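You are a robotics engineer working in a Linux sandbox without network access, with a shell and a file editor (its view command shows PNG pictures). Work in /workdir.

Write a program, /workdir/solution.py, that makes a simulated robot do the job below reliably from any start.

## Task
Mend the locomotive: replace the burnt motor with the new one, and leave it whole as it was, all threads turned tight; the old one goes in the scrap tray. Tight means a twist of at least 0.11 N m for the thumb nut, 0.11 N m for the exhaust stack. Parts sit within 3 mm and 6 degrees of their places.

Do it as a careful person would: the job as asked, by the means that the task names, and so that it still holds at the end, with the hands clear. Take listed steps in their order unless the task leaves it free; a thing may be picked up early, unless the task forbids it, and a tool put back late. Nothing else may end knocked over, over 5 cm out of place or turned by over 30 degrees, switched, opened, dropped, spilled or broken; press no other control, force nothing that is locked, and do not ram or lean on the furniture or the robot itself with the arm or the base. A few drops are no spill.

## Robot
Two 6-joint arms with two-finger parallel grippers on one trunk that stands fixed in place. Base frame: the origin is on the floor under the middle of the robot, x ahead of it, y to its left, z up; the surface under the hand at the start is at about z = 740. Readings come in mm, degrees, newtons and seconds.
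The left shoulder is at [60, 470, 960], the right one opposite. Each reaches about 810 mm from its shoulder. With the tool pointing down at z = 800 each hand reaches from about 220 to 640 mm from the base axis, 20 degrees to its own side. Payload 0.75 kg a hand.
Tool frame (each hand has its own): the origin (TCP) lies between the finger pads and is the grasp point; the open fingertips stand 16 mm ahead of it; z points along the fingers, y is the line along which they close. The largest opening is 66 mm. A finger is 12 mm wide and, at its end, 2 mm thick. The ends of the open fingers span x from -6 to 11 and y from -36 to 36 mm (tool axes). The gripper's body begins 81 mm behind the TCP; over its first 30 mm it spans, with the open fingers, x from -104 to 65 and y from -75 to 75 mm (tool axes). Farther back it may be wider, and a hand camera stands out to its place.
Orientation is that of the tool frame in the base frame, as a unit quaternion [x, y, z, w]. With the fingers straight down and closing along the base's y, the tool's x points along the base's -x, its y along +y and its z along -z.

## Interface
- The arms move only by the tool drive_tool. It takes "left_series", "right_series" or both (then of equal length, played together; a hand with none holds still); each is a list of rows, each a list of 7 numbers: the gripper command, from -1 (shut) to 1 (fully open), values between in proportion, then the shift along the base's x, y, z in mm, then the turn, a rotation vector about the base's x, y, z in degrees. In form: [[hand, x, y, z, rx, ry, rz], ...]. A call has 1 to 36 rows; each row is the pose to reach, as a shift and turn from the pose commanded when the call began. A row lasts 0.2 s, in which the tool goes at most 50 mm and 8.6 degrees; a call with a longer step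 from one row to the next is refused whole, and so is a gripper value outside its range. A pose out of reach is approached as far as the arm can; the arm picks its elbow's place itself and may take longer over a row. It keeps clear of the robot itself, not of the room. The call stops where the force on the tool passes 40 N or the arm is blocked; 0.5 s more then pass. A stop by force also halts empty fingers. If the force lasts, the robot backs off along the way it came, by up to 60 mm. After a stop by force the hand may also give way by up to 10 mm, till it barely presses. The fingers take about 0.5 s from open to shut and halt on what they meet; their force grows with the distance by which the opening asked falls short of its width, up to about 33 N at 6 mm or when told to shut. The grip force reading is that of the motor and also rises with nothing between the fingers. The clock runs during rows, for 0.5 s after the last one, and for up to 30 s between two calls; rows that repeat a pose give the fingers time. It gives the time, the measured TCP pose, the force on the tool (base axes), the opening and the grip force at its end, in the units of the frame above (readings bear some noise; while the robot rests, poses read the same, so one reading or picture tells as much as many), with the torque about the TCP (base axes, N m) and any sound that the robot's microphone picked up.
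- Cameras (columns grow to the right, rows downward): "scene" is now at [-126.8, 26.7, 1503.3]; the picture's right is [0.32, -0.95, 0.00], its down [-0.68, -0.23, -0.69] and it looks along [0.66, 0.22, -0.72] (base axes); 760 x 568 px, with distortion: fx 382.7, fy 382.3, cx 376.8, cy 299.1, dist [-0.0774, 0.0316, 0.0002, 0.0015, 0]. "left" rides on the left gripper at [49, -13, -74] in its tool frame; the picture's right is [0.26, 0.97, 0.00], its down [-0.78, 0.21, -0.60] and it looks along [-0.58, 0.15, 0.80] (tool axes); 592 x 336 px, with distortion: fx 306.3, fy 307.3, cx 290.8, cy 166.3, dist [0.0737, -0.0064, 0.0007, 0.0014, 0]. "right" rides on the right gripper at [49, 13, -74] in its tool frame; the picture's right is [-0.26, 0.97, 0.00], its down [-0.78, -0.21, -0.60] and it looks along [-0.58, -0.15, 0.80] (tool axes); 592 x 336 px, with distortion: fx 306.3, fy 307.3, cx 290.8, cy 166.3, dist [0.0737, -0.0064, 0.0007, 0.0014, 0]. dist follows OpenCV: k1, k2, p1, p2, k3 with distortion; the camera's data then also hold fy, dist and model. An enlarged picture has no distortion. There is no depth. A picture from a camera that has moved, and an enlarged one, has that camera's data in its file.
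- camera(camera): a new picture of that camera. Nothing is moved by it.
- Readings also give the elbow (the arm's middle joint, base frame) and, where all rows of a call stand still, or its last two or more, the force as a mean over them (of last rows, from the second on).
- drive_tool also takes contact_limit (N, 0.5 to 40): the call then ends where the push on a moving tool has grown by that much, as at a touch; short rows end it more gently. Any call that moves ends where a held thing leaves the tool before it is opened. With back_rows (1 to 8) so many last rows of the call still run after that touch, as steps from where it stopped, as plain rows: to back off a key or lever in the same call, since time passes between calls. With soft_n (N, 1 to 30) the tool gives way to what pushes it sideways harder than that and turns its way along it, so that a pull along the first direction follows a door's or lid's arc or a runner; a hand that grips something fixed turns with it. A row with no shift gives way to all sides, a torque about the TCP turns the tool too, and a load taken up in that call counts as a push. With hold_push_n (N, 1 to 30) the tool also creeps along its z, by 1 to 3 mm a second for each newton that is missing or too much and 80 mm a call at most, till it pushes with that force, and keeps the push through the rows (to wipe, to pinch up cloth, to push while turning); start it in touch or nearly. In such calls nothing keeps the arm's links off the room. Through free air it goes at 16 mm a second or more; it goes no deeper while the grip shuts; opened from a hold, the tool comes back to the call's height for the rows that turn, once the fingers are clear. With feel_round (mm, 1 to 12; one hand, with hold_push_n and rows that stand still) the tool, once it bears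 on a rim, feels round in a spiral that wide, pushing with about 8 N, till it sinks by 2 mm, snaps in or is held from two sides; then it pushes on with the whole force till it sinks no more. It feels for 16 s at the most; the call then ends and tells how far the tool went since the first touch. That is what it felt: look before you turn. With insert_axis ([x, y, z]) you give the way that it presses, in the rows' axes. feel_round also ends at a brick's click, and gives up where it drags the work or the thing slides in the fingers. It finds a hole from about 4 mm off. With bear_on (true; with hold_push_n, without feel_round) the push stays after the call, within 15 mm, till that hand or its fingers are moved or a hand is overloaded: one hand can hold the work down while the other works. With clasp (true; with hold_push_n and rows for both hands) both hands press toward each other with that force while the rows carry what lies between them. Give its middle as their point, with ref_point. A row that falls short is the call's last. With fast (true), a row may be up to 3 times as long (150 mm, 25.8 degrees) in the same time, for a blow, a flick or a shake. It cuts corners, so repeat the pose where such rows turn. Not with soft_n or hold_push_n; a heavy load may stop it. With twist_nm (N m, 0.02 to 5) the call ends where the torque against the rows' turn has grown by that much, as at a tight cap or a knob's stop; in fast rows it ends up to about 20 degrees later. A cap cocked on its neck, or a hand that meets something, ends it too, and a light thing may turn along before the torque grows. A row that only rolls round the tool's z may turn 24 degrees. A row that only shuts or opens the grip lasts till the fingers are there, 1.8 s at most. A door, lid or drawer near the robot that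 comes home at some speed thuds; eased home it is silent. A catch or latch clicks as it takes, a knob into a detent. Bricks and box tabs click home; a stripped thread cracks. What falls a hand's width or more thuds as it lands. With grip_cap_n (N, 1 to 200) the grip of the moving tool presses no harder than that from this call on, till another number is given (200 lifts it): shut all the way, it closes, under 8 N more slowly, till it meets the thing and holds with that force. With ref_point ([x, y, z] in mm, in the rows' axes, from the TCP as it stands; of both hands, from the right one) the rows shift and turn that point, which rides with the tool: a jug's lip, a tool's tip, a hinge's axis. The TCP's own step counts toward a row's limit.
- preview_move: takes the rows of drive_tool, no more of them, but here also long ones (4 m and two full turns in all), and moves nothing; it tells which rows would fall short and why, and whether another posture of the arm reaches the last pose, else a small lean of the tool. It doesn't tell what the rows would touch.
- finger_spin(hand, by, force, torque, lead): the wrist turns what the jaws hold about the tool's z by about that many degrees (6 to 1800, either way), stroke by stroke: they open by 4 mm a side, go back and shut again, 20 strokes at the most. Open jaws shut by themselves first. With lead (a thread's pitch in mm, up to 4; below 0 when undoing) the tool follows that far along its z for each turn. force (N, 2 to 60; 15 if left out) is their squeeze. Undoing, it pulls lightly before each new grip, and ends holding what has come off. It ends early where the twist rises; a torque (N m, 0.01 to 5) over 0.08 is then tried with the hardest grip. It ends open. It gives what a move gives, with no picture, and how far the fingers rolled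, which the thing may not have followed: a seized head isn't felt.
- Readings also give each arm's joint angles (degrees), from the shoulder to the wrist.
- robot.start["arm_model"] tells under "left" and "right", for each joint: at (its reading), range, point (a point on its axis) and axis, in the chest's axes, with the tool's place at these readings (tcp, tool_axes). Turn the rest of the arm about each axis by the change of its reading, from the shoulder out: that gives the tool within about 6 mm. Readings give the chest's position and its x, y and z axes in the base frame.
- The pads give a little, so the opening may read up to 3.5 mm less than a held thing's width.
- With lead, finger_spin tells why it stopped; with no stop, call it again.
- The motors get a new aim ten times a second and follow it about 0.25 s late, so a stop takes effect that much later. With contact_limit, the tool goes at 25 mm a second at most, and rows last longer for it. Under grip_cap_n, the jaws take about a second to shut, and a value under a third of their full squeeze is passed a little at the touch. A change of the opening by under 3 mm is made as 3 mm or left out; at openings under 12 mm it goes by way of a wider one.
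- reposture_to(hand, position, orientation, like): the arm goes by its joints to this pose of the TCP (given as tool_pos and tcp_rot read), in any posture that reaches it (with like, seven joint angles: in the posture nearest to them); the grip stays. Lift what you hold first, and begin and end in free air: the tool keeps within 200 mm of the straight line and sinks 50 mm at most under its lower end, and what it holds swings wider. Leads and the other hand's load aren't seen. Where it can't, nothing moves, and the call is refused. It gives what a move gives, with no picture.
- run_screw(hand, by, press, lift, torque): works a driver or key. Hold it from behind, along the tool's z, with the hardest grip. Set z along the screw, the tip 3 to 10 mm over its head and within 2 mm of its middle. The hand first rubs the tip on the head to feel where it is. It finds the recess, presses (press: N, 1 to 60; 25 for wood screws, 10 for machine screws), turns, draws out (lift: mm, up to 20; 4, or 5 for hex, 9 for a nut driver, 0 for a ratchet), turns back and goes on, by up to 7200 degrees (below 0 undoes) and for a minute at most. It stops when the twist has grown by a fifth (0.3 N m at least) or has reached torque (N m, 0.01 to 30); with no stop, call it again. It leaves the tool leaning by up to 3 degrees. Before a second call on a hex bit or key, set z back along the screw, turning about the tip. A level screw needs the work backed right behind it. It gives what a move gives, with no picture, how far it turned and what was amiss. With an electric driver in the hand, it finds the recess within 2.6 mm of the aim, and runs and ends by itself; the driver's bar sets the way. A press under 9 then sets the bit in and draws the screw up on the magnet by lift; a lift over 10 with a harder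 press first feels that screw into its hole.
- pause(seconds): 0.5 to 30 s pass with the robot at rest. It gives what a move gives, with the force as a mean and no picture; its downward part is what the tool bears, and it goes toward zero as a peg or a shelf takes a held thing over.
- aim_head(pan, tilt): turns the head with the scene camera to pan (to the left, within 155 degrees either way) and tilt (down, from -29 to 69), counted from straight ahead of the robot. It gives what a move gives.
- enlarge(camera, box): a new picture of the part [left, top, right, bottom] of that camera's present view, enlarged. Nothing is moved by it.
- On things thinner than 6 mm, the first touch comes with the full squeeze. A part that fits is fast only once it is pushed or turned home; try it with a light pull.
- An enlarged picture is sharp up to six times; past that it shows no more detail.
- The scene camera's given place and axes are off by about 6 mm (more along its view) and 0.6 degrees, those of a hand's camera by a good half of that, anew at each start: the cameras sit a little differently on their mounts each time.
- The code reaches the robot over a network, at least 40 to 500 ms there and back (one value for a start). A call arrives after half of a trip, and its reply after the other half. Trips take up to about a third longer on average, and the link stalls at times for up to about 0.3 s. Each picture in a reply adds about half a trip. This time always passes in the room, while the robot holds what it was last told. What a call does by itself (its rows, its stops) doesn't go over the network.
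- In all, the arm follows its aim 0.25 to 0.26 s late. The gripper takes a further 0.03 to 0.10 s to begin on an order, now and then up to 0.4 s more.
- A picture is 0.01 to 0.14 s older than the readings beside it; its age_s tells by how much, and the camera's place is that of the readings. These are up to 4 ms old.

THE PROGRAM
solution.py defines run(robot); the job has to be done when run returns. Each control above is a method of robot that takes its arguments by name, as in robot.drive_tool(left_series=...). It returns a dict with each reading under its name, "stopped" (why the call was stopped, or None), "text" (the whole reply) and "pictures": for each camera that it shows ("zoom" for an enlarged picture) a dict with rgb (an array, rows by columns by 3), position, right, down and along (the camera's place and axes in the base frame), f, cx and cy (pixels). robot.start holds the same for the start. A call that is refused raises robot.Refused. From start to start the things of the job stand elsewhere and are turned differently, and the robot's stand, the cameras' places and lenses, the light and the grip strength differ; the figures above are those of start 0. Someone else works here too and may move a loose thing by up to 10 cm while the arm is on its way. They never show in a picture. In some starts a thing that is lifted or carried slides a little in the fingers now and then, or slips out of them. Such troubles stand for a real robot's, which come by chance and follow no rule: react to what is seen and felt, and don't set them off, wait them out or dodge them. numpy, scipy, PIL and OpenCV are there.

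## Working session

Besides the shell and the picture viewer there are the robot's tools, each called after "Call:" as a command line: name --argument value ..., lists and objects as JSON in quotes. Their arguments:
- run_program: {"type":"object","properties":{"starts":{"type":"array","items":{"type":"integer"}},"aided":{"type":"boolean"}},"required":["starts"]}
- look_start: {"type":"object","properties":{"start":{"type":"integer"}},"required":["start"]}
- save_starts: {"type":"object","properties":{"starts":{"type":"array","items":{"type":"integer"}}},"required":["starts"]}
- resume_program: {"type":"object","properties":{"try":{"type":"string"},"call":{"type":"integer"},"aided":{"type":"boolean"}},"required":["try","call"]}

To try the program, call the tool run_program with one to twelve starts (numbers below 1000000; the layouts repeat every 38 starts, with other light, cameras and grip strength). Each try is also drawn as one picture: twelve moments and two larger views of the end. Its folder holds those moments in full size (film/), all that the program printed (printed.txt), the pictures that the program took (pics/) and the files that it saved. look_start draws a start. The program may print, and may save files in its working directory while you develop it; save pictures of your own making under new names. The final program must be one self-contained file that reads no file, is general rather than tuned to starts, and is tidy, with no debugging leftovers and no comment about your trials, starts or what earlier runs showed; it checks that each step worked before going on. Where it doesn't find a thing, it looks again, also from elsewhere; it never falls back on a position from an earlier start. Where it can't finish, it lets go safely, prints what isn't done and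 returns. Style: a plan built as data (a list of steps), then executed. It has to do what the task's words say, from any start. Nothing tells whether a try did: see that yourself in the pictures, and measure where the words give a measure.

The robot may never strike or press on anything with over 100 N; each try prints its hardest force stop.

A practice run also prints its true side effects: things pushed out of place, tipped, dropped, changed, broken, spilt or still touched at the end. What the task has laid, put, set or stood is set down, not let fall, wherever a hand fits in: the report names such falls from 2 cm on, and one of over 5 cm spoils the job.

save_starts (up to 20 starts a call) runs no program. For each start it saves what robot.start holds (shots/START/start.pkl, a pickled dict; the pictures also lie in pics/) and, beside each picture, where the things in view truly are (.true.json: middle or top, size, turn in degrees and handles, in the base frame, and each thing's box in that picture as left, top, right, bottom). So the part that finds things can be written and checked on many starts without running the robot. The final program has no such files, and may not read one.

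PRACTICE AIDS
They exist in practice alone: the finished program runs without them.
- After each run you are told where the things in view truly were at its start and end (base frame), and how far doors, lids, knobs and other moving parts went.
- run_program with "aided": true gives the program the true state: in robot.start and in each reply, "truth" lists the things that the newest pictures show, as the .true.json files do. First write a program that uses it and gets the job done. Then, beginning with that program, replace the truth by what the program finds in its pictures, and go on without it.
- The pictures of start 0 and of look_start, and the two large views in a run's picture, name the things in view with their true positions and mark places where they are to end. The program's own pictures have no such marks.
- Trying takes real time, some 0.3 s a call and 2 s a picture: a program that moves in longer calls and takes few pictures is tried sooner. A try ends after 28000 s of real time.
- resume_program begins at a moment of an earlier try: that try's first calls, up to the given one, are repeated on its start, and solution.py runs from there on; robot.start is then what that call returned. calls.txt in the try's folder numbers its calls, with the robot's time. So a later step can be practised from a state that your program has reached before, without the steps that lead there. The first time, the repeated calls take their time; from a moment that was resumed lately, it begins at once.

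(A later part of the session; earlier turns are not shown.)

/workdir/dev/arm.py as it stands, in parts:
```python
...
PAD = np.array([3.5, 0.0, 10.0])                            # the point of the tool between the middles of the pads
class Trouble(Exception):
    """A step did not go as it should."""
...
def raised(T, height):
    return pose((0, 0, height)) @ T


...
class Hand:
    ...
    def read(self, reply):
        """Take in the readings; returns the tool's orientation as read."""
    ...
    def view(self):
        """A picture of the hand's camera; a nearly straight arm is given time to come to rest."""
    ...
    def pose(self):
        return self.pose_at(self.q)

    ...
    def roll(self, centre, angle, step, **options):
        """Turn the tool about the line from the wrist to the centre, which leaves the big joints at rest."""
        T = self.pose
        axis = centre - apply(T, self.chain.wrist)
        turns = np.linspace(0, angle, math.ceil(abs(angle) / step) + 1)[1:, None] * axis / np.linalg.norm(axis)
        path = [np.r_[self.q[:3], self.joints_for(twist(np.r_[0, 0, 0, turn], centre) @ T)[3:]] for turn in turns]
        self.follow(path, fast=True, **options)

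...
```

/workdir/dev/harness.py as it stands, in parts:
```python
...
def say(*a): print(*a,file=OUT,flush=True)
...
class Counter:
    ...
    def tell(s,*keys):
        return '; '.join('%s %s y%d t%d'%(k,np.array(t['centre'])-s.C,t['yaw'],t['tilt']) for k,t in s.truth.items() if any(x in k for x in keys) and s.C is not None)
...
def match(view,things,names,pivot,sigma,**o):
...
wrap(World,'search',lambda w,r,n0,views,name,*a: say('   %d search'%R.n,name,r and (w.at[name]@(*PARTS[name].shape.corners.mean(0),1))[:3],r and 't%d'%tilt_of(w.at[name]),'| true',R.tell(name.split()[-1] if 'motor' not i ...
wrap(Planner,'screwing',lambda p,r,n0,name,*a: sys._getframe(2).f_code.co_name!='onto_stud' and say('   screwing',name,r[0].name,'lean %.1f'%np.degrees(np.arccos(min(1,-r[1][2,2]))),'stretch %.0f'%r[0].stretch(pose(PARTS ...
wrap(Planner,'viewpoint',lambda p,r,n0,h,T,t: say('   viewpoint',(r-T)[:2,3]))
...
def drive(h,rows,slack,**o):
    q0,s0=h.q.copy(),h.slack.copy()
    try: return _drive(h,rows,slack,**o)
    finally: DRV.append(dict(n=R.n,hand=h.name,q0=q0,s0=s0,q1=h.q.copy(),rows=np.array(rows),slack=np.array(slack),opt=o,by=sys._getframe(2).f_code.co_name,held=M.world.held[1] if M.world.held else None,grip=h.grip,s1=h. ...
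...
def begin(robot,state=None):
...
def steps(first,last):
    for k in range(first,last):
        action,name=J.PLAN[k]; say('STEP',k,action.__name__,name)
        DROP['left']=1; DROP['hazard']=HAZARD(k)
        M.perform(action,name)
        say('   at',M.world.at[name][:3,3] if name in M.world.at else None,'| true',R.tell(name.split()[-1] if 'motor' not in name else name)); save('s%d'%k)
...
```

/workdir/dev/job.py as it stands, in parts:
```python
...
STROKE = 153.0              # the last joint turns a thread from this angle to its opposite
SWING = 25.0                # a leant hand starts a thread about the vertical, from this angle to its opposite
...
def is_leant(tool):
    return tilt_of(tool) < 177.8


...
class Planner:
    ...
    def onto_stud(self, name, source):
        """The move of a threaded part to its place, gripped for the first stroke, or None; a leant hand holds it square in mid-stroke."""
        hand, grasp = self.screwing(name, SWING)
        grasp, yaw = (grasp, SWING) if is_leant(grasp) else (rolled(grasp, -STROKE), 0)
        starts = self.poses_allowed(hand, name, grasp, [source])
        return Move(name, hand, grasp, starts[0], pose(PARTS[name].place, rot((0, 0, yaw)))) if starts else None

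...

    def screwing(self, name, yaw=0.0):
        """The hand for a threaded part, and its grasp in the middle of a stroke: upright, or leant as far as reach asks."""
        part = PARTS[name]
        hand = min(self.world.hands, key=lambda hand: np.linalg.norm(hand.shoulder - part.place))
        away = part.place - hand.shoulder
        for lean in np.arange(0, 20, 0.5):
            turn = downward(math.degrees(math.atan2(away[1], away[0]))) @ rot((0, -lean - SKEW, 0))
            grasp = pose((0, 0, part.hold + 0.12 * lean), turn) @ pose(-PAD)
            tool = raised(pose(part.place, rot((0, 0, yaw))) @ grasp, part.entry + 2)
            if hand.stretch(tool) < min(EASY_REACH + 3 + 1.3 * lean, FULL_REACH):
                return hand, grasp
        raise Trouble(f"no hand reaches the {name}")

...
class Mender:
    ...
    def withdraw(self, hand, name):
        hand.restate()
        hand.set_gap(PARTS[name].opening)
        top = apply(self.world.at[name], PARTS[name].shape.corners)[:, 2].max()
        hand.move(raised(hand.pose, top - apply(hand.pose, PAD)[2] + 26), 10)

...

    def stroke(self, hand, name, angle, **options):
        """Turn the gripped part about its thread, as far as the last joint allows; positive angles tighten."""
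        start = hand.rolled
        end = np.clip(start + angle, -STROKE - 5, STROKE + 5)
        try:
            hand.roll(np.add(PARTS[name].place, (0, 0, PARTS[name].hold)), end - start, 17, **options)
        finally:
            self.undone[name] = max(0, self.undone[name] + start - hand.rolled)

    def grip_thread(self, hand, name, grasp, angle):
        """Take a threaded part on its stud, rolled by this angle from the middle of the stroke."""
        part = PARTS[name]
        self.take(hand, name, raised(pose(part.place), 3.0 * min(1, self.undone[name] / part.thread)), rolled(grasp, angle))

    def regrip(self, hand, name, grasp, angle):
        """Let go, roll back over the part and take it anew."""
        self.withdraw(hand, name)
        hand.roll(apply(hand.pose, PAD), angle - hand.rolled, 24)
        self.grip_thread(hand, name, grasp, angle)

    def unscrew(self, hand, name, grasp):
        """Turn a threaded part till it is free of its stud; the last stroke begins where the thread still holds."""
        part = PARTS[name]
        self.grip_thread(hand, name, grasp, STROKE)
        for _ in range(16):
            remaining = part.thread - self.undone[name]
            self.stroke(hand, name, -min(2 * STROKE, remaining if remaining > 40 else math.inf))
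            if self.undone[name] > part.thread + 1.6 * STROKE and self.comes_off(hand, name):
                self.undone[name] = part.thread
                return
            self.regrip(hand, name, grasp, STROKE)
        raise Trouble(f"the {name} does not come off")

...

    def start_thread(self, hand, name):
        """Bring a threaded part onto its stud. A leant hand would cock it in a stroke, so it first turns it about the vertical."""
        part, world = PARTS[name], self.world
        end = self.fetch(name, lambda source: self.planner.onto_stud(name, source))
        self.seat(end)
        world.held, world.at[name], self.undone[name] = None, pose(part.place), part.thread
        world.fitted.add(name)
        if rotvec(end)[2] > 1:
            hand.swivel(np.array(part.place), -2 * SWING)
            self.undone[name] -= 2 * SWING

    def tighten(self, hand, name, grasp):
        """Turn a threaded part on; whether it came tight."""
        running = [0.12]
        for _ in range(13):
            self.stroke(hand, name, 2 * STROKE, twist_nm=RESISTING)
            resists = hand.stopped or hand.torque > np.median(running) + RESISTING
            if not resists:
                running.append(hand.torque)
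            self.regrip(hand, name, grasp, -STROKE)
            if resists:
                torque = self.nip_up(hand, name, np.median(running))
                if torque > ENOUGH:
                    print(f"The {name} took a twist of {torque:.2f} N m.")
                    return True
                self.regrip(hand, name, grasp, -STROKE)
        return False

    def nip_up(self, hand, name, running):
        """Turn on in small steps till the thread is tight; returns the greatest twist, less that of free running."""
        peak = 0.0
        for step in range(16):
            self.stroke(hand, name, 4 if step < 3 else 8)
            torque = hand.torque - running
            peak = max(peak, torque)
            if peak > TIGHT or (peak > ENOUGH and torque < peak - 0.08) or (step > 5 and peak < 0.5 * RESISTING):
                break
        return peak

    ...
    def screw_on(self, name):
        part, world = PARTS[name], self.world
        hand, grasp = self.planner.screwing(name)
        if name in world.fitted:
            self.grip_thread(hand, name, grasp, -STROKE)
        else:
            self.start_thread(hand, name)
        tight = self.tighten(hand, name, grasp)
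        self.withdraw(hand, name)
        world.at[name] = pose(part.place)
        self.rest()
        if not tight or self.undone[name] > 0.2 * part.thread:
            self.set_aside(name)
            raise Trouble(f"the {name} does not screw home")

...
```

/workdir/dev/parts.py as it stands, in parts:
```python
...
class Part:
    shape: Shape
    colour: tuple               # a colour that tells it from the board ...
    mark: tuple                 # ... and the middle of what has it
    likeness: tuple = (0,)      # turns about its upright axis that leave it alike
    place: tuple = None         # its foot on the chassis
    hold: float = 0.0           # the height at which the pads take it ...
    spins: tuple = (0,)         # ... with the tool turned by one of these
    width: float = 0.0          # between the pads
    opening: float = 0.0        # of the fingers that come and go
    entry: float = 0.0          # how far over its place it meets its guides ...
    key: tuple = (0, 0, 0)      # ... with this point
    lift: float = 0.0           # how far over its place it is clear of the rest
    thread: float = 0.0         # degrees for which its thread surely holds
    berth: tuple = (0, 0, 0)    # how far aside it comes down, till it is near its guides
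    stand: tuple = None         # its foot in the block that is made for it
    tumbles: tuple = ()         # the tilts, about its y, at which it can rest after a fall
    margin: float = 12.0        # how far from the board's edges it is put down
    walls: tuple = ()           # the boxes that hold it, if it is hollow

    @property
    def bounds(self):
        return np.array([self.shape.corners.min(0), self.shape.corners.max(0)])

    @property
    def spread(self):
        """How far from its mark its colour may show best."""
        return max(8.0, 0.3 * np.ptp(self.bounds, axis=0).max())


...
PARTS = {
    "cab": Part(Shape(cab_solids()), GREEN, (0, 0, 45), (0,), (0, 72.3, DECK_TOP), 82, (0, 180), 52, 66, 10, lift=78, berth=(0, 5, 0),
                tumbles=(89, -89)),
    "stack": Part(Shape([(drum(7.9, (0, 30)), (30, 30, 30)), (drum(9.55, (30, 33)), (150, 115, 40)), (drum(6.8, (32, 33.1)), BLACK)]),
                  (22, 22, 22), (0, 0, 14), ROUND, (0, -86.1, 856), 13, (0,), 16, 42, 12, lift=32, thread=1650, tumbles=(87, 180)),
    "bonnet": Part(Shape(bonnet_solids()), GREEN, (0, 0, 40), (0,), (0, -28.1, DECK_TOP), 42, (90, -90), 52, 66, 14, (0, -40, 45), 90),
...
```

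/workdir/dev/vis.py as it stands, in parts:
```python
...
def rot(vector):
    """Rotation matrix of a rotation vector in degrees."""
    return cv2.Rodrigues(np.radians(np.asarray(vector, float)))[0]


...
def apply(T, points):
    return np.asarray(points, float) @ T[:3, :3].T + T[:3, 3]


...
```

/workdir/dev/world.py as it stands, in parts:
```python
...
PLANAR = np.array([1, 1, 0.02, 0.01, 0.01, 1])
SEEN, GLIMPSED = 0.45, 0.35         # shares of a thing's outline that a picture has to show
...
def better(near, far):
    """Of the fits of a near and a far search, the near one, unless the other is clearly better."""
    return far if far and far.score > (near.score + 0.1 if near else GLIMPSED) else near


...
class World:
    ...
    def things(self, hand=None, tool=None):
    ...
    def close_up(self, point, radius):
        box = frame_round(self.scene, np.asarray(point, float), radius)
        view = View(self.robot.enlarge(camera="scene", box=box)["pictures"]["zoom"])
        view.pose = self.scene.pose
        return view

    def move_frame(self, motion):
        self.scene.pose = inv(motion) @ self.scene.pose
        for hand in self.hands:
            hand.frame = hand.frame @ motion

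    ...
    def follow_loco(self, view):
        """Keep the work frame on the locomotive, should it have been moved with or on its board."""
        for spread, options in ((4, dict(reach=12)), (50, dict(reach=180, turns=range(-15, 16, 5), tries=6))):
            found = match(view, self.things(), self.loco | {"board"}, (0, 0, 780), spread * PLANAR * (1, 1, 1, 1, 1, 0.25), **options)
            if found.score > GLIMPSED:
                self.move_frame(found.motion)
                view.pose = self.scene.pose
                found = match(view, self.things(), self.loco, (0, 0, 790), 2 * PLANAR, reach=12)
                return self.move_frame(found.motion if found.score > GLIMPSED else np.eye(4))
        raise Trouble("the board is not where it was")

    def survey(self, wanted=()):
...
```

```bash
cd /workdir; awk '/STEP 11/,/STEP 12/' runs/059_start20/out.txt | grep -E "rolled|shut|STOP|twist|screwing|true" | cut -c1-170; awk '/STEP 4/,/STEP 5/' runs/059_start20/out.txt | grep -E "rolled|shut|STOP|twist|screwing|true" | cut -c1-170
```

```text
   screwing rear nut right lean 14.5 stretch 591
   913 shut gap 17.8 pad [ -48.  -198.   759.8] tilt [-12.1  -3.9]
   986 rolled to 149 gap 17.8 pad [ -1.5  16.8 842.9] tilt [9.  8.4] M 0.17
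   998 shut gap 18.1 pad [  0.9  17.6 850.5] tilt [9.1 9.6]
   999 rolled to 149 gap 17.9 pad [ -2.6  20.5 847.9] tilt [9.3 9.2] M 0.12
   1012 shut gap 18.7 pad [ -0.2  17.  847.5] tilt [8.4 9. ]
   1013 rolled to 150 gap 17.9 pad [ -2.   19.5 845.5] tilt [9.  8.5] M 0.12
   1029 shut gap 18.6 pad [  0.4  18.1 849.8] tilt [8.8 9.9]
   1030 rolled to 150 gap 17.8 pad [ -0.3  18.8 851.2] tilt [9.1 9.3] M 0.09
   1043 shut gap 18.7 pad [  1.1  17.5 848.8] tilt [ 9.2 10.1]
   1044 rolled to 150 gap 17.9 pad [  0.4  19.4 847.2] tilt [ 9.7 10.1] M 0.13
   1057 shut gap 18.6 pad [  0.7  17.3 846.3] tilt [8.4 9.5]
   STOP 1058 drive_tool stopped in row 12 (right hand): the torque grew by the amount asked; the commanded pose is now the measured one
   1059 rolled to 23 gap 17.9 pad [ -1.2  16.3 844. ] tilt [ 9.9 10. ] M -0.07
   1072 shut gap 18.1 pad [  0.5  18.  846.6] tilt [8.9 9.3]
   1073 rolled to -153 gap 18.2 pad [  0.5  18.  846.5] tilt [8.9 9.3] M 0.19
   1074 rolled to -149 gap 18.2 pad [  0.5  18.1 846.5] tilt [8.9 9.3] M 0.21
   1075 rolled to -145 gap 18.2 pad [  0.3  18.5 846.5] tilt [9.  9.4] M 0.21
   1076 rolled to -137 gap 18.6 pad [  0.4  18.5 846.5] tilt [8.9 9.5] M 0.22
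   1077 rolled to -129 gap 18.6 pad [  0.4  18.1 846.7] tilt [8.9 9.7] M 0.19
   1078 rolled to -121 gap 18.7 pad [  0.5  18.2 846.8] tilt [8.9 9.9] M 0.18
   1079 rolled to -113 gap 18.7 pad [  0.3  18.3 846.9] tilt [8.9 9.9] M 0.20
   1080 rolled to -105 gap 18.9 pad [  0.4  18.3 846.8] tilt [ 8.9 10.1] M 0.14
   1081 rolled to -97 gap 18.9 pad [  0.4  18.3 846.7] tilt [ 9.  10.3] M 0.08
   1082 rolled to -89 gap 18.9 pad [  0.4  18.2 846.6] tilt [ 9.2 10.4] M 0.16
   1083 rolled to -81 gap 18.9 pad [  0.6  18.4 846.9] tilt [ 9.3 10.5] M 0.16
   1084 rolled to -73 gap 18.9 pad [  0.7  18.4 846.9] tilt [ 9.5 10.5] M 0.18
   1085 rolled to -65 gap 18.7 pad [  0.6  18.5 846.7] tilt [ 9.7 10.5] M 0.14
   1086 rolled to -57 gap 18.6 pad [  0.9  18.5 846.8] tilt [ 9.8 10.6] M 0.16
   1087 rolled to -49 gap 18.6 pad [  0.9  18.5 846.8] tilt [ 9.9 10.6] M 0.15
   1088 rolled to -41 gap 18.4 pad [  0.8  18.5 846.8] tilt [10.1 10.5] M 0.10
   1101 shut gap 19.2 pad [  1.3  17.4 846.7] tilt [7.9 9. ]
   1102 rolled to 150 gap 17.9 pad [ -0.1  18.1 844.1] tilt [8.2 8.4] M 0.25
   1116 shut gap 18.9 pad [ -0.2  17.2 844.5] tilt [ 9.4 10.2]
   1117 rolled to -152 gap 18.9 pad [ -0.1  17.2 844.5] tilt [ 9.7 10.1] M 0.34
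    The rear nut took a twist of 0.22 N m.
   at [  0.  18. 834.] | true thumb nut [  0. -46. 840.] y163 t0
   screwing rear nut right lean 12.5 stretch 589
   265 shut gap 18.1 pad [  0.1  17.9 848.1] tilt [7.4 7.4]
   266 rolled to -156 gap 18.1 pad [  1.2  18.  847.1] tilt [7.1 8. ] M -0.07
   280 shut gap 18.6 pad [  0.2  18.7 846.1] tilt [8.6 8.2]
   281 rolled to -156 gap 17.9 pad [  0.7  18.  845.4] tilt [8.2 8.5] M -0.10
   294 shut gap 18.6 pad [ -0.2  17.5 845. ] tilt [8.4 8.1]
   295 rolled to -157 gap 18.1 pad [  0.6  17.5 844.4] tilt [7.9 8.7] M -0.09
   308 shut gap 18.2 pad [ -0.3  18.2 847.7] tilt [8.  7.4]
   309 rolled to -157 gap 17.9 pad [  1.5  17.1 846.3] tilt [7.8 8.2] M -0.13
   322 shut gap 18.6 pad [ -0.1  18.8 847.4] tilt [8.  7.8]
   323 rolled to -157 gap 17.9 pad [ -0.2  18.5 845.1] tilt [7.7 8.2] M -0.13
   336 shut gap 18.4 pad [ -0.2  18.9 848.6] tilt [8.2 7.9]
   337 rolled to -156 gap 17.9 pad [  0.6  18.5 846.3] tilt [8.  8.3] M -0.11
   351 shut gap 18.6 pad [ -0.3  18.5 847.9] tilt [8.1 7.9]
   352 rolled to -145 gap 17.6 pad [  0.8  17.4 845.1] tilt [7.7 8.4] M -0.12
   366 shut gap 19.0 pad [  0.1  17.6 848.8] tilt [7.4 7. ]
   367 rolled to -156 gap 17.8 pad [ -0.2  16.9 847.7] tilt [6.7 7.3] M -0.10
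   384 shut gap 17.6 pad [ -0.6  17.7 847.5] tilt [8.5 7.9]
   385 rolled to -156 gap 17.6 pad [  0.3  17.2 848. ] tilt [7.9 8.7] M -0.08
   403 shut gap 17.6 pad [ -0.2  18.2 847.2] tilt [8.6 8.5]
   404 rolled to -157 gap 17.8 pad [  0.4  17.1 846.2] tilt [8.1 8.9] M -0.09
   422 shut gap 17.6 pad [ -0.2  19.  848.7] tilt [8.3 7.8]
   423 rolled to -156 gap 17.6 pad [  1.7  17.9 849.1] tilt [8.3 8.2] M -0.10
   at [ -50.1 -194.6  752. ] | true thumb nut [ -49. -194.  758.] y-78 t0
```

```bash
cd /workdir; cat runs/054_start20/printed.txt; cat runs/054_start29/printed.txt; cat > dev/sol_rim.py <<'EOF'
import sys; sys.path.insert(0,'/workdir/dev')
from harness import *
import harness as H
@guarded
def run(robot):
    J.ATTEMPTS=2
    R,M=begin(robot); steps(0,2); name='stack'; w=M.world; part=PARTS[name]
    def truth(tag): 
        w.close_up((0,-86,860),60); say('   TRUTH',tag,'%4.0f'%hand.rolled,R.tell('stack'),'pad',apply(hand.pose,PAD),'gap %.1f'%hand.gap,'M %.2f'%hand.torque)
    first=True
    for hold,cap,signs in ((31,200,(-1,-1,1)),(31,14,(-1,1)),(13,12,(-1,1))):
        part.hold=hold; part.width=19 if hold>20 else 16; hand,grasp=M.planner.screwing(name)
        for sign in signs:
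            say('VARIANT',hold,cap,sign)
            try:
                hand.drive([np.zeros(6)],hand.slack,grip_cap_n=cap)
                if first: M.grip_thread(hand,name,grasp,-sign*STROKE)
                else: M.regrip(hand,name,grasp,-sign*STROKE)
                first=False; truth('grip')
                for i in range(5): M.stroke(hand,name,sign*61); truth('turn')
            except Trouble as e: say('TROUBLE',e)
    M.withdraw(hand,name); truth('free')
EOF
cp dev/sol_rim.py solution.py
```

```text
Trouble with the rear nut: the right camera does not find the locomotive.
Trouble with the ballast: the ballast is not where it was.
Trouble with the ballast: the ballast is not where it was.
Trouble with the ballast: stopped in row 1 (right hand): the force on the tool passed its limit at 44 N (the readings are from after the stop); the commanded pose is now the measured one.
Trouble with the ballast: the ballast does not lie right for any hand.
Trouble with the front nut: the right camera does not find the locomotive.
The front nut took a twist of 0.31 N m.
The rear nut took a twist of 0.22 N m.
The stack took a twist of 0.24 N m.
The motor is replaced and the locomotive is whole again.
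Trouble with the stack: stopped in row 6 (left hand): the held thing left the tool; the commanded pose is now the measured one.
Trouble with the burnt motor: the burnt motor is not where it was.
Trouble with the burnt motor: the burnt motor is not where it was.
Trouble with the burnt motor: the burnt motor is not where it was.
Trouble with the burnt motor: the burnt motor is not where it was.
Trouble with the burnt motor: the burnt motor is not where it was.
Not done: scrap: burnt motor; put on: new motor; put on: ballast; screw on: front nut; screw on: rear nut; put on: bonnet; screw on: stack; put on: cab
```

Call:
run_program --starts '[29,143]' --aided true

```text
start 29: the program ran to its end; ended at 306 s after 272 calls; force stops 0; side effects: none; picture: runs/061_start29/film.png
truly, at the start (base frame, mm): new motor middle [471.0, 348.0, 774.0], turned -18.0 degrees; engine bonnet middle [485.0, 77.0, 825.0], turned -90.0 degrees; locomotive cab middle [485.0, 173.0, 846.0], turned -90.0 degrees; exhaust stack middle [485.0, 19.0, 872.0], turned -90.0 degrees; scrap tray top [535.0, -185.0, 756.0], turned 90.0 degrees; locomotive chassis middle [485.0, 105.0, 814.0], turned -90.0 degrees; locomotive project board middle [450.0, 105.0, 760.0], turned -90.0 degrees; scrap tray middle [535.0, -185.0, 763.0], turned -90.0 degrees
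truly, at the end (base frame, mm): new motor middle [471.0, 348.0, 774.0], turned -18.0 degrees; engine bonnet middle [486.0, 77.0, 825.0], turned -90.0 degrees; locomotive cab middle [348.0, 321.0, 804.0], turned -90.0 degrees; exhaust stack middle [486.0, 19.0, 873.0], turned -156.0 degrees; scrap tray top [535.0, -185.0, 756.0], turned 90.0 degrees; locomotive chassis middle [485.0, 105.0, 814.0], turned -90.0 degrees; locomotive project board middle [450.0, 105.0, 760.0], turned -90.0 degrees; scrap tray middle [535.0, -185.0, 763.0], turned -90.0 degrees; locomotive leaflet middle [754.0, 86.0, 873.0], turned -82.0 degrees; green t-shirt middle [651.0, -497.0, 776.0], its own corners (two of the hem, then the upper outer ends) [[731.0, -500.0, 743.0], [656.0, -519.0, 741.0], [633.0, -397.0, 741.0], [711.0, -568.0, 743.0]], the middle of its top edge [558.0, -443.0, 742.0], 17% lying open

start 143: the program ran to its end; ended at 316 s after 272 calls; force stops 0; side effects: none; picture: runs/061_start143/film.png
truly, at the start (base frame, mm): new motor middle [471.0, 348.0, 774.0], turned -18.0 degrees; engine bonnet middle [485.0, 77.0, 825.0], turned -90.0 degrees; locomotive cab middle [485.0, 173.0, 846.0], turned -90.0 degrees; exhaust stack middle [485.0, 19.0, 872.0], turned -90.0 degrees; scrap tray top [535.0, -185.0, 756.0], turned 90.0 degrees; locomotive chassis middle [485.0, 105.0, 814.0], turned -90.0 degrees; locomotive project board middle [450.0, 105.0, 760.0], turned -90.0 degrees; scrap tray middle [535.0, -185.0, 763.0], turned -90.0 degrees
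truly, at the end (base frame, mm): new motor middle [471.0, 348.0, 774.0], turned -18.0 degrees; engine bonnet middle [485.0, 77.0, 825.0], turned -90.0 degrees; locomotive cab middle [347.0, 319.0, 804.0], turned -90.0 degrees; exhaust stack middle [485.0, 18.0, 873.0], turned -146.0 degrees; scrap tray top [535.0, -185.0, 756.0], turned 90.0 degrees; locomotive chassis middle [485.0, 104.0, 814.0], turned -90.0 degrees; locomotive project board middle [450.0, 105.0, 760.0], turned -90.0 degrees; scrap tray middle [535.0, -185.0, 763.0], turned -90.0 degrees; locomotive leaflet middle [754.0, 86.0, 873.0], turned -82.0 degrees; green t-shirt middle [651.0, -497.0, 776.0], its own corners (two of the hem, then the upper outer ends) [[731.0, -500.0, 743.0], [656.0, -519.0, 741.0], [633.0, -397.0, 741.0], [711.0, -568.0, 743.0]], the middle of its top edge [558.0, -443.0, 742.0], 17% lying open
```

```bash
cd /workdir; for s in 29 143; do echo == $s; grep -E "VARIANT|TROUBLE|Trouble|TRUTH|Error" runs/061_start$s/out.txt | cut -c1-130; done
```

```text
== 29
VARIANT 31 200 -1
   TRUTH grip  153 stack [  0. -86. 873.] y-90 t0 pad [  1.1 -86.  891.5] gap 17.1 M 0.03
   TRUTH turn   93 stack [  0. -87. 873.] y-33 t0 pad [  1.  -83.1 890.6] gap 17.1 M -0.13
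   TRUTH turn   32 stack [  2. -87. 873.] y28 t1 pad [  0.3 -82.4 889.8] gap 17.1 M -0.16
   TRUTH turn  -29 stack [ -1. -85. 874.] y87 t0 pad [ -5.6 -83.6 889.6] gap 17.1 M -0.09
   TRUTH turn  -90 stack [  0. -86. 873.] y148 t0 pad [ -4.  -88.2 888.9] gap 17.1 M -0.16
   TRUTH turn -151 stack [  2. -86. 873.] y-150 t1 pad [  2.1 -88.9 890.5] gap 17.1 M -0.20
VARIANT 31 200 -1
   TRUTH grip  155 stack [  0. -87. 873.] y-151 t0 pad [ -0.1 -85.8 887.6] gap 17.1 M 0.02
   TRUTH turn   94 stack [  0. -87. 873.] y-93 t0 pad [ -0.7 -85.1 887.5] gap 17.5 M -0.17
   TRUTH turn   33 stack [  0. -87. 873.] y-32 t0 pad [ -0.3 -85.5 887.3] gap 17.1 M -0.13
   TRUTH turn  -28 stack [  1. -87. 873.] y26 t1 pad [  0.1 -85.5 887.9] gap 17.1 M -0.14
   TRUTH turn  -89 stack [  0. -87. 873.] y89 t0 pad [ -0.9 -85.4 888. ] gap 17.5 M -0.13
   TRUTH turn -150 stack [  0. -87. 874.] y150 t0 pad [ -1.2 -85.6 888.5] gap 17.1 M -0.16
VARIANT 31 200 1
   TRUTH grip -152 stack [  0. -86. 874.] y150 t0 pad [  0.3 -86.6 892.3] gap 17.1 M -0.02
   TRUTH turn  -92 stack [  1. -87. 874.] y90 t0 pad [ -0.9 -86.3 891.7] gap 17.1 M 0.13
   TRUTH turn  -30 stack [  1. -88. 873.] y29 t1 pad [ -0.3 -85.8 890.5] gap 17.1 M 0.12
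   TRUTH turn   31 stack [  0. -87. 873.] y-31 t0 pad [ -0.3 -84.1 890.5] gap 17.1 M 0.14
   TRUTH turn   92 stack [  0. -87. 873.] y-92 t0 pad [  1.1 -84.4 890.8] gap 17.1 M 0.14
   TRUTH turn  153 stack [  0. -87. 873.] y-153 t0 pad [  1.6 -85.7 890.7] gap 17.1 M 0.11
VARIANT 31 14 -1
   TRUTH grip  154 stack [  0. -87. 873.] y-154 t0 pad [ -0.2 -85.6 888.4] gap 17.5 M 0.07
   TRUTH turn   93 stack [  0. -86. 873.] y-93 t0 pad [ -1.1 -84.8 887.8] gap 17.8 M -0.16
   TRUTH turn   32 stack [  0. -87. 873.] y-33 t0 pad [ -1.  -85.  887.6] gap 17.5 M -0.14
   TRUTH turn  -29 stack [  1. -87. 873.] y26 t1 pad [ -0.5 -85.7 888.7] gap 17.5 M -0.13
   TRUTH turn  -90 stack [  0. -86. 874.] y88 t0 pad [ -1.2 -85.2 889. ] gap 17.8 M -0.10
   TRUTH turn -151 stack [  0. -87. 874.] y149 t0 pad [ -0.7 -85.5 889.6] gap 17.5 M -0.13
VARIANT 31 14 1
   TRUTH grip -152 stack [  0. -87. 874.] y149 t0 pad [ -0.2 -88.7 893.8] gap 17.5 M -0.01
   TRUTH turn  -91 stack [  0. -87. 873.] y90 t0 pad [ -4.5 -87.8 892.9] gap 17.5 M 0.14
   TRUTH turn  -31 stack [  0. -87. 873.] y29 t0 pad [ -5.4 -83.7 891.3] gap 17.5 M 0.11
   TRUTH turn   30 stack [  0. -87. 873.] y-31 t0 pad [ -1.9 -81.  890.2] gap 17.5 M 0.14
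   TRUTH turn   91 stack [  0. -87. 873.] y-93 t0 pad [  2.4 -82.1 891.1] gap 17.5 M 0.12
   TRUTH turn  152 stack [  0. -87. 873.] y-154 t0 pad [  3.  -86.2 891.5] gap 17.5 M 0.09
VARIANT 13 12 -1
   TRUTH grip  154 stack [  0. -86. 873.] y-154 t0 pad [ -0.  -85.6 871.1] gap 16.4 M -0.07
   TRUTH turn   93 stack [  0. -87. 873.] y-80 t0 pad [ -0.9 -85.5 870.1] gap 18.5 M -0.14
   TRUTH turn   32 stack [  0. -87. 873.] y-10 t0 pad [ -0.4 -86.  869.2] gap 15.7 M -0.01
   TRUTH turn  -29 stack [  1. -85. 875.] y53 t1 pad [  0.4 -84.8 869.8] gap 15.7 M -0.23
   TRUTH turn  -90 stack [ -1. -85. 876.] y122 t1 pad [ -1.7 -84.8 870.2] gap 18.5 M -0.11
   TRUTH turn -151 stack [ -3. -87. 874.] y-172 t2 pad [ -3.9 -88.  870. ] gap 15.4 M -0.11
VARIANT 13 12 1
   TRUTH grip -152 stack [ -1. -85. 875.] y-174 t1 pad [ -1.4 -83.9 872.5] gap 16.1 M 0.08
   TRUTH turn  -92 stack [ -1. -86. 874.] y112 t1 pad [ -0.9 -85.3 871.5] gap 18.5 M 0.12
   TRUTH turn  -30 stack [  0. -86. 874.] y42 t0 pad [  0.9 -85.3 871.9] gap 16.4 M 0.10
   TRUTH turn   30 stack [ -1. -86. 874.] y-13 t1 pad [ -1.4 -87.  872.4] gap 16.1 M 0.20
   TRUTH turn   91 stack [ -2. -86. 874.] y-81 t2 pad [ -2.5 -85.8 871.3] gap 18.9 M 0.15
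   TRUTH turn  153 stack [  1. -85. 874.] y-156 t1 pad [  0.8 -84.5 873.1] gap 16.1 M 0.05
   TRUTH free  153 stack [  1. -86. 873.] y-156 t0 pad [  1.5 -86.5 915.9] gap 42.0 M 0.02
== 143
VARIANT 31 200 -1
   TRUTH grip  154 stack [  0. -87. 872.] y-90 t0 pad [  0.4 -86.1 889.5] gap 17.1 M -0.06
   TRUTH turn   93 stack [  1. -87. 872.] y-33 t0 pad [  1.1 -84.1 889.6] gap 17.2 M -0.13
   TRUTH turn   32 stack [  1. -87. 873.] y28 t1 pad [ -0.1 -83.4 888.9] gap 17.1 M -0.14
   TRUTH turn  -29 stack [  1. -87. 873.] y86 t0 pad [ -1.8 -84.7 890.2] gap 17.1 M -0.16
   TRUTH turn  -90 stack [  1. -87. 873.] y148 t0 pad [ -2.2 -86.5 890.7] gap 17.1 M -0.14
   TRUTH turn -151 stack [  0. -87. 873.] y-151 t0 pad [ -0.2 -87.7 890. ] gap 17.1 M -0.14
VARIANT 31 200 -1
   TRUTH grip  154 stack [  0. -87. 873.] y-152 t0 pad [  0.7 -85.3 889.8] gap 17.1 M -0.07
   TRUTH turn   94 stack [  0. -87. 873.] y-94 t0 pad [ -0.1 -83.5 890. ] gap 17.2 M -0.15
   TRUTH turn   33 stack [  0. -87. 873.] y-33 t0 pad [ -1.2 -83.  889.5] gap 17.1 M -0.17
   TRUTH turn  -28 stack [  0. -87. 873.] y26 t0 pad [ -2.9 -84.4 890.1] gap 17.1 M -0.16
   TRUTH turn  -89 stack [  0. -87. 873.] y87 t0 pad [ -2.5 -85.7 890.5] gap 17.1 M -0.18
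   TRUTH turn -150 stack [  0. -87. 874.] y149 t0 pad [ -0.9 -86.2 891.1] gap 17.1 M -0.20
VARIANT 31 200 1
   TRUTH grip -152 stack [ -1. -87. 874.] y149 t0 pad [ -0.3 -85.2 887.8] gap 17.1 M -0.04
   TRUTH turn  -91 stack [ -2. -86. 874.] y88 t1 pad [ -1.7 -85.2 887.9] gap 17.4 M 0.12
   TRUTH turn  -31 stack [  0. -87. 874.] y27 t0 pad [  0.7 -85.2 888.3] gap 17.1 M 0.15
   TRUTH turn   30 stack [  0. -87. 873.] y-31 t0 pad [  0.4 -85.7 888.4] gap 17.1 M 0.21
   TRUTH turn   92 stack [  0. -86. 874.] y-93 t0 pad [ -0.9 -84.8 889.3] gap 17.4 M 0.15
   TRUTH turn  153 stack [  1. -87. 873.] y-154 t0 pad [  1.1 -85.6 888.6] gap 17.1 M 0.13
VARIANT 31 14 -1
   TRUTH grip  154 stack [  0. -86. 873.] y-155 t0 pad [  0.4 -85.4 888.4] gap 17.5 M 0.05
   TRUTH turn   93 stack [  0. -86. 873.] y-94 t0 pad [  0.5 -83.8 888.9] gap 17.6 M -0.12
   TRUTH turn   32 stack [  0. -87. 873.] y-33 t0 pad [ -1.1 -83.9 888.6] gap 17.5 M -0.16
   TRUTH turn  -29 stack [  0. -86. 873.] y26 t0 pad [ -1.8 -84.7 888.9] gap 17.5 M -0.15
   TRUTH turn  -90 stack [  0. -87. 873.] y89 t0 pad [ -1.3 -85.9 888.8] gap 17.6 M -0.10
   TRUTH turn -151 stack [  0. -87. 874.] y150 t0 pad [ -0.3 -86.1 888.9] gap 17.6 M -0.12
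VARIANT 31 14 1
   TRUTH grip -152 stack [  0. -86. 874.] y150 t0 pad [  0.2 -87.  890.4] gap 17.5 M -0.00
   TRUTH turn  -91 stack [  0. -87. 873.] y89 t0 pad [ -2.3 -87.1 889.3] gap 17.8 M 0.09
   TRUTH turn  -31 stack [  1. -87. 873.] y28 t1 pad [ -1.3 -85.3 888.4] gap 17.6 M 0.10
   TRUTH turn   31 stack [  0. -87. 873.] y-30 t0 pad [ -0.5 -83.  889. ] gap 17.5 M 0.08
   TRUTH turn   92 stack [  1. -87. 873.] y-93 t1 pad [  2.2 -84.8 889.1] gap 17.8 M 0.10
   TRUTH turn  153 stack [  0. -87. 873.] y-154 t0 pad [  1.8 -85.9 889.4] gap 17.5 M 0.12
VARIANT 13 12 -1
   TRUTH grip  154 stack [  0. -87. 873.] y-154 t0 pad [ -0.3 -85.5 870.9] gap 16.4 M -0.12
   TRUTH turn   93 stack [ -1. -87. 873.] y-81 t1 pad [ -2.  -85.8 870.6] gap 18.6 M -0.10
   TRUTH turn   32 stack [  0. -87. 873.] y-12 t0 pad [ -0.2 -86.5 869.9] gap 16.0 M -0.06
   TRUTH turn  -29 stack [  0. -87. 873.] y50 t0 pad [  1.  -86.1 870.3] gap 16.0 M -0.19
   TRUTH turn  -90 stack [ -1. -86. 875.] y118 t1 pad [ -0.8 -84.7 870.5] gap 18.6 M -0.13
   TRUTH turn -151 stack [ -2. -87. 874.] y180 t1 pad [ -2.3 -86.6 870.1] gap 15.4 M -0.03
VARIANT 13 12 1
   TRUTH grip -152 stack [  0. -87. 874.] y179 t0 pad [  0.5 -86.7 874.3] gap 16.5 M 0.01
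   TRUTH turn  -91 stack [ -2. -87. 874.] y109 t1 pad [ -2.7 -86.4 874. ] gap 18.2 M 0.15
   TRUTH turn  -30 stack [  0. -87. 873.] y42 t0 pad [  0.4 -85.2 874. ] gap 16.7 M 0.11
   TRUTH turn   31 stack [ -1. -87. 873.] y-15 t1 pad [ -0.9 -85.4 873.1] gap 16.1 M 0.17
   TRUTH turn   92 stack [ -3. -87. 874.] y-76 t2 pad [ -2.3 -84.5 873. ] gap 18.1 M 0.17
   TRUTH turn  153 stack [  0. -85. 875.] y-146 t1 pad [  1.9 -83.8 875.2] gap 15.8 M 0.04
   TRUTH free  153 stack [  0. -87. 873.] y-146 t0 pad [  0.6 -83.7 913.8] gap 42.0 M 0.00
```

```bash
cd /workdir; grep -h -A1 -E "plan stack|screwing stack" runs/059_start*/out.txt | head -0; for r in runs/059_start2[023]; do awk '/STEP 2 /,/STEP 3 /;/STEP 13/,/STEP 14/' $r/out.txt | grep shut | awk '{printf "%s ",$4}'; echo; done
python - <<'EOF'
import re
def sub(f,a,b,n=1):
    s=open(f).read(); assert s.count(a)>=1,(f,a); assert n==0 or s.count(a)==n,(f,a,s.count(a)); open(f,'w').write(s.replace(a,b))
P,J,W='dev/parts.py','dev/job.py','dev/world.py'
sub(P,"    berth: tuple","    rim: float = 0.0            # how much higher a leant hand takes it to turn it: there the pads can rock on it\n    berth: tuple")
sub(P,"13, (0,), 16, 42, 12, lift=32, thread=1650, tumbles=(87, 180)),","13, (0,), 17, 42, 12, lift=32, thread=1650, rim=18,\n                  tumbles=(87, 180)),")
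sub(J,"hand, grasp = self.screwing(name, SWING)","hand, grasp = self.screwing(name, starting=True)")
sub(J,"def screwing(self, name, yaw=0.0):","def screwing(self, name, starting=False):")
sub(J,"""            tool = raised(pose(part.place, rot((0, 0, yaw))) @ grasp, part.entry + 2)
""","""            if starting:
                tool = raised(pose(part.place, rot((0, 0, SWING))) @ grasp, part.entry + 2)
            else:
                grasp = raised(grasp, part.rim if is_leant(grasp) else 0)
                tool = raised(pose(part.place) @ grasp, part.entry + 2)
""")
sub(J,"def stroke(self, hand, name, angle, **options):","def stroke(self, hand, name, grasp, angle, **options):")
sub(J,"hand.roll(np.add(PARTS[name].place, (0, 0, PARTS[name].hold)), end - start, 17, **options)","hand.roll(PARTS[name].place + apply(grasp, PAD), end - start, 17, **options)")
sub(J,"self.stroke(hand, name, -min(","self.stroke(hand, name, grasp, -min(")
sub(J,"self.stroke(hand, name, 2 * STROKE,","self.stroke(hand, name, grasp, 2 * STROKE,")
sub(J,"self.stroke(hand, name, 4 if","self.stroke(hand, name, grasp, 4 if")
sub(J,"self.nip_up(hand, name, np.median","self.nip_up(hand, name, grasp, np.median")
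sub(J,"def nip_up(self, hand, name, running)","def nip_up(self, hand, name, grasp, running)")
sub(J,"def start_thread(self, hand, name):","def start_thread(self, hand, name, grasp):")
sub(J,"self.start_thread(hand, name)","self.start_thread(hand, name, grasp)")
sub(J,"""            self.undone[name] -= 2 * SWING
""","""            self.undone[name] -= 2 * SWING
        if part.rim and is_leant(grasp):
            self.regrip(hand, name, grasp, -STROKE)
""")
sub(W,"""        for spread, options in ((4, dict(reach=12)), (50, dict(reach=180, turns=range(-15, 16, 5), tries=6))):
            found = match(view, self.things(), self.loco | {"board"}, (0, 0, 780), spread * PLANAR * (1, 1, 1, 1, 1, 0.25), **options)
            if found.score > GLIMPSED:
                self.move_frame(found.motion)
                view.pose = self.scene.pose
                found = match(view, self.things(), self.loco, (0, 0, 790), 2 * PLANAR, reach=12)
                return self.move_frame(found.motion if found.score > GLIMPSED else np.eye(4))
        raise Trouble("the board is not where it was")
""","""        names, sigma = self.loco | {"board"}, PLANAR * (1, 1, 1, 1, 1, 0.25)
        found = match(view, self.things(), names, (0, 0, 780), 4 * sigma, reach=12)
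        if found.score < GLIMPSED:
            found = better(found, match(view, self.things(), names, (0, 0, 780), 50 * sigma, reach=180, turns=range(-15, 16, 5), tries=6))
        if found.score < GLIMPSED - 0.1:
            raise Trouble("the board is not where it was")
        self.move_frame(found.motion)
        view.pose = self.scene.pose
        found = match(view, self.things(), self.loco, (0, 0, 790), 2 * PLANAR, reach=12)
        self.move_frame(found.motion if found.score > GLIMPSED else np.eye(4))
""")
sub('dev/harness.py',"lambda p,r,n0,name,*a: sys._getframe(2).f_code.co_name!='onto_stud'","lambda p,r,n0,name,*a,**k: sys._getframe(2).f_code.co_name!='onto_stud'")
EOF
cat dev/t_dry.py; awk 'length>140 {print FILENAME": "FNR": "length}' dev/vis.py dev/parts.py dev/arm.py dev/world.py dev/job.py; cat dev/build.py
```

```text
14.1 14.4 14.7 14.7 14.7 14.6 13.9 14.7 14.6 14.7 15.0 14.7 14.6 14.9 
14.7 14.9 14.9 14.6 14.6 14.7 14.9 14.6 14.7 15.0 14.7 13.9 14.7 
14.6 14.6 14.9 14.9 14.6 14.3 14.9 14.9 14.9 14.9 14.3 14.6 14.6 
"""offline: kinematic dry run of the whole job with an ideal arm and ideal vision"""
from t_plan import *
import traceback, job as J, arm as A
LOG=[]; ST={}
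def note(k,v,tag,op=min):
    if k not in ST or op(ST[k][0],v)!=ST[k][0]: ST[k]=(v,tag)
def caller():
    return '/'.join([f.name for f in traceback.extract_stack() if f.filename.endswith('job.py') and f.name not in('perform',)][-2:])+':'+CUR[0][:2]
CUR=['']
def follow(h,path,**o):
    prev=h.q
    for q in path:
        if (q<h.chain.limits[0]+1).any() or (q>h.chain.limits[1]-1).any(): LOG.append('LIMIT %s %s'%(caller(),q.round()))
        note('bend',round(wrist_bend(q),2),caller()); note('J3',round(q[2]),caller())
        if np.abs(q-prev).max()>30: LOG.append('JUMP %s %s->%s'%(caller(),prev.round(),q.round()))
        prev=q
        pts=apply(h.pose_at(q),gripper_points(h.gap)); w=M.world
        c=M.planner.clearance(pts,w.held[1] if w.held else TARGET[0]).min()
        if c<=0: LOG.append('HIT %s'%caller())
    h.q=path[-1].copy(); h.stopped=None; return len(path)
TARGET=[None]
def steer(h,goal,point,depth=0):
    follow(h,[h.joints_for(pose(goal-apply(h.pose,point))@h.pose)])
def set_gap(h,gap): h.grip=-1 if gap==0 else 0; h.gap=gap or PARTS[TARGET[0]].width
def press(h,f):
    w=M.world
    if 'set_down' in caller(): follow(h,h.line(h.q,raised(h.pose,-7)))
def view(h):
    note('viewJ3',round(h.q[2]),caller()); h.last_view=VIEWS[h.name]; return None
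Hand.follow,Hand.steer,Hand.set_gap,Hand.press,Hand.view,Hand.restate=follow,steer,set_gap,press,view,lambda h:None
_take=Mender.take
def take(m,h,name,T,g): TARGET[0]=name; _take(m,h,name,T,g)
Mender.take=take
_line=Hand.line
def line(h,q,T,*a,**k):
    p=_line(h,q,T,*a,**k)
    if sys._getframe(1).f_code.co_name=='move' and len(p)>2 and np.allclose(np.diff(p,2,axis=0),0,atol=1e-9): LOG.append('joint-space %s'%caller())
    return p
Hand.line=line
W=World
W.find_loco=lambda w:None; W.survey=lambda w,*a:None; W.calibrate=lambda w,h:h.view(); W.take_bearings=lambda w,h,**k:h.view()
W.sight_loose=lambda w,h,v,n,T:T; W.sight_held=lambda w,v:None; W.sight_over_place=lambda w:w.held[0].view()
W.height_over_place=lambda w,h,n,g:(h.view(),10)[1]
def cf(w,n): w.fitted.add(n); return True
def cs(w,n): w.scrapped.add(n); return True
W.check_fitted,W.check_scrapped=cf,cs
def tighten(m,h,name,g):
    r=h.rolled; m.stroke(h,name,2*STROKE); m.undone[name]=0; abs(r)<100 and LOG.append('swivel %s to %d lean %.1f'%(name,r,180-tilt_of(h.pose))); m.regrip(h,name,g,-STROKE); return True
Mender.tighten=tighten
_un=Mender.unscrew
def unscrew(m,h,name,g): m.undone[name]=PARTS[name].thread-300; _un(m,h,name,g)
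Mender.unscrew=unscrew
_nm=Planner.next_move
def nm(p,name,f):
    r=_nm(p,name,f)
    if r.prepares or p.care<1: LOG.append('%s%s %s t%d>%d c%.1f'%('via ' if r.prepares else '',r.name[:2],tell(r),tilt_of(r.start),tilt_of(r.end),p.care))
    return r
Planner.next_move=nm
def tumble(rng,name):
    w,p,part=M.world,M.planner,PARTS[name]
    tl=rng.choice([t for t in part.tumbles if not (part.thread and t==180 and 'nut' in name)] or [0]); rests=[T for T in resting_poses(part) if abs(tilt_of(T)-abs(tl))<1]
    c=w.at[name][:2,3]
    for _ in range(999):
        T=pose((*(c+rng.uniform(-110,110,2)),752),rot((0,0,rng.uniform(0,30))))@rests[rng.integers(len(rests))]
        if -170<T[0,3]<105 and abs(T[1,3])<350 and p.clearance(apply(T,lattice(*part.bounds.T,8))*(1,1,0)+(0,0,765),name).min()>8: break
    w.at[name]=T; w.fitted.discard(name); LOG.append('TUMBLED %s t%d @%d,%d'%(name,tilt_of(T),*T[:2,3]))
def dry(n,seed=None,what=None):
    global M,VIEWS
    LOG.clear(); ST.clear(); M,C=world_for(n); t=time.time(); rng=np.random.default_rng(seed)
    VIEWS={k:View(M.hands[0].robot.start['pictures'][k]) for k in ('left','right')}
    for h in M.hands: h.torque=0
    what=what or seed is not None and rng.choice(['rear nut','front nut','stack','new motor','new motor','burnt motor','cab','bonnet'])
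    try:
        for k,(act,name) in enumerate(PLAN):
            CUR[0]=name
            if name==what and k>=7: tumble(rng,name)
            act(M,name); M.rest(); TARGET[0]=None
    except Exception as e: LOG.append('FAIL step %d %r %s'%(k,e,[f.name for f in traceback.extract_tb(e.__traceback__)][1:]))
    print(n,seed,C[:2],'%.0fs'%(time.time()-t),ST,list(dict.fromkeys(LOG)),flush=True)
if __name__=='__main__':
    for a in sys.argv[1:]:
        a=a.split(':'); dry(int(a[0]),int(a[1]) if len(a)>1 else None,a[2] if len(a)>2 else None)
dev/parts.py: 80: 143
dev/parts.py: 124: 149
dev/parts.py: 142: 142
dev/arm.py: 301: 143
dev/world.py: 53: 142
dev/world.py: 171: 141
dev/world.py: 219: 142
dev/job.py: 71: 142
"""concatenate the modules into one file"""
import re,sys
HEAD='''"""Mend the locomotive: take it apart, scrap the burnt motor, fit the new one and put all back with the threads tight.

Things are found by fitting the edges of simple solid models to the cameras' pictures. The same fits correct the arms'
readings, and a model of the joints' friction lets the soft arms be steered to a fraction of a millimetre.
PLAN, at the end, lists the steps. Units are mm, degrees, N and N m.
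"""
import copy
import functools
import itertools
import math
from dataclasses import dataclass

import cv2
import numpy as np
from scipy.spatial import ConvexHull
from scipy.spatial.transform import Rotation
'''
out=HEAD
for m in ('vis','parts','arm','world','job'):
    s=open('/workdir/dev/%s.py'%m).read()
    out+='\n\n'+s[s.index('# ------'):].rstrip()+'\n'
open(sys.argv[1] if len(sys.argv)>1 else '/workdir/solution.py','w').write(out)
```

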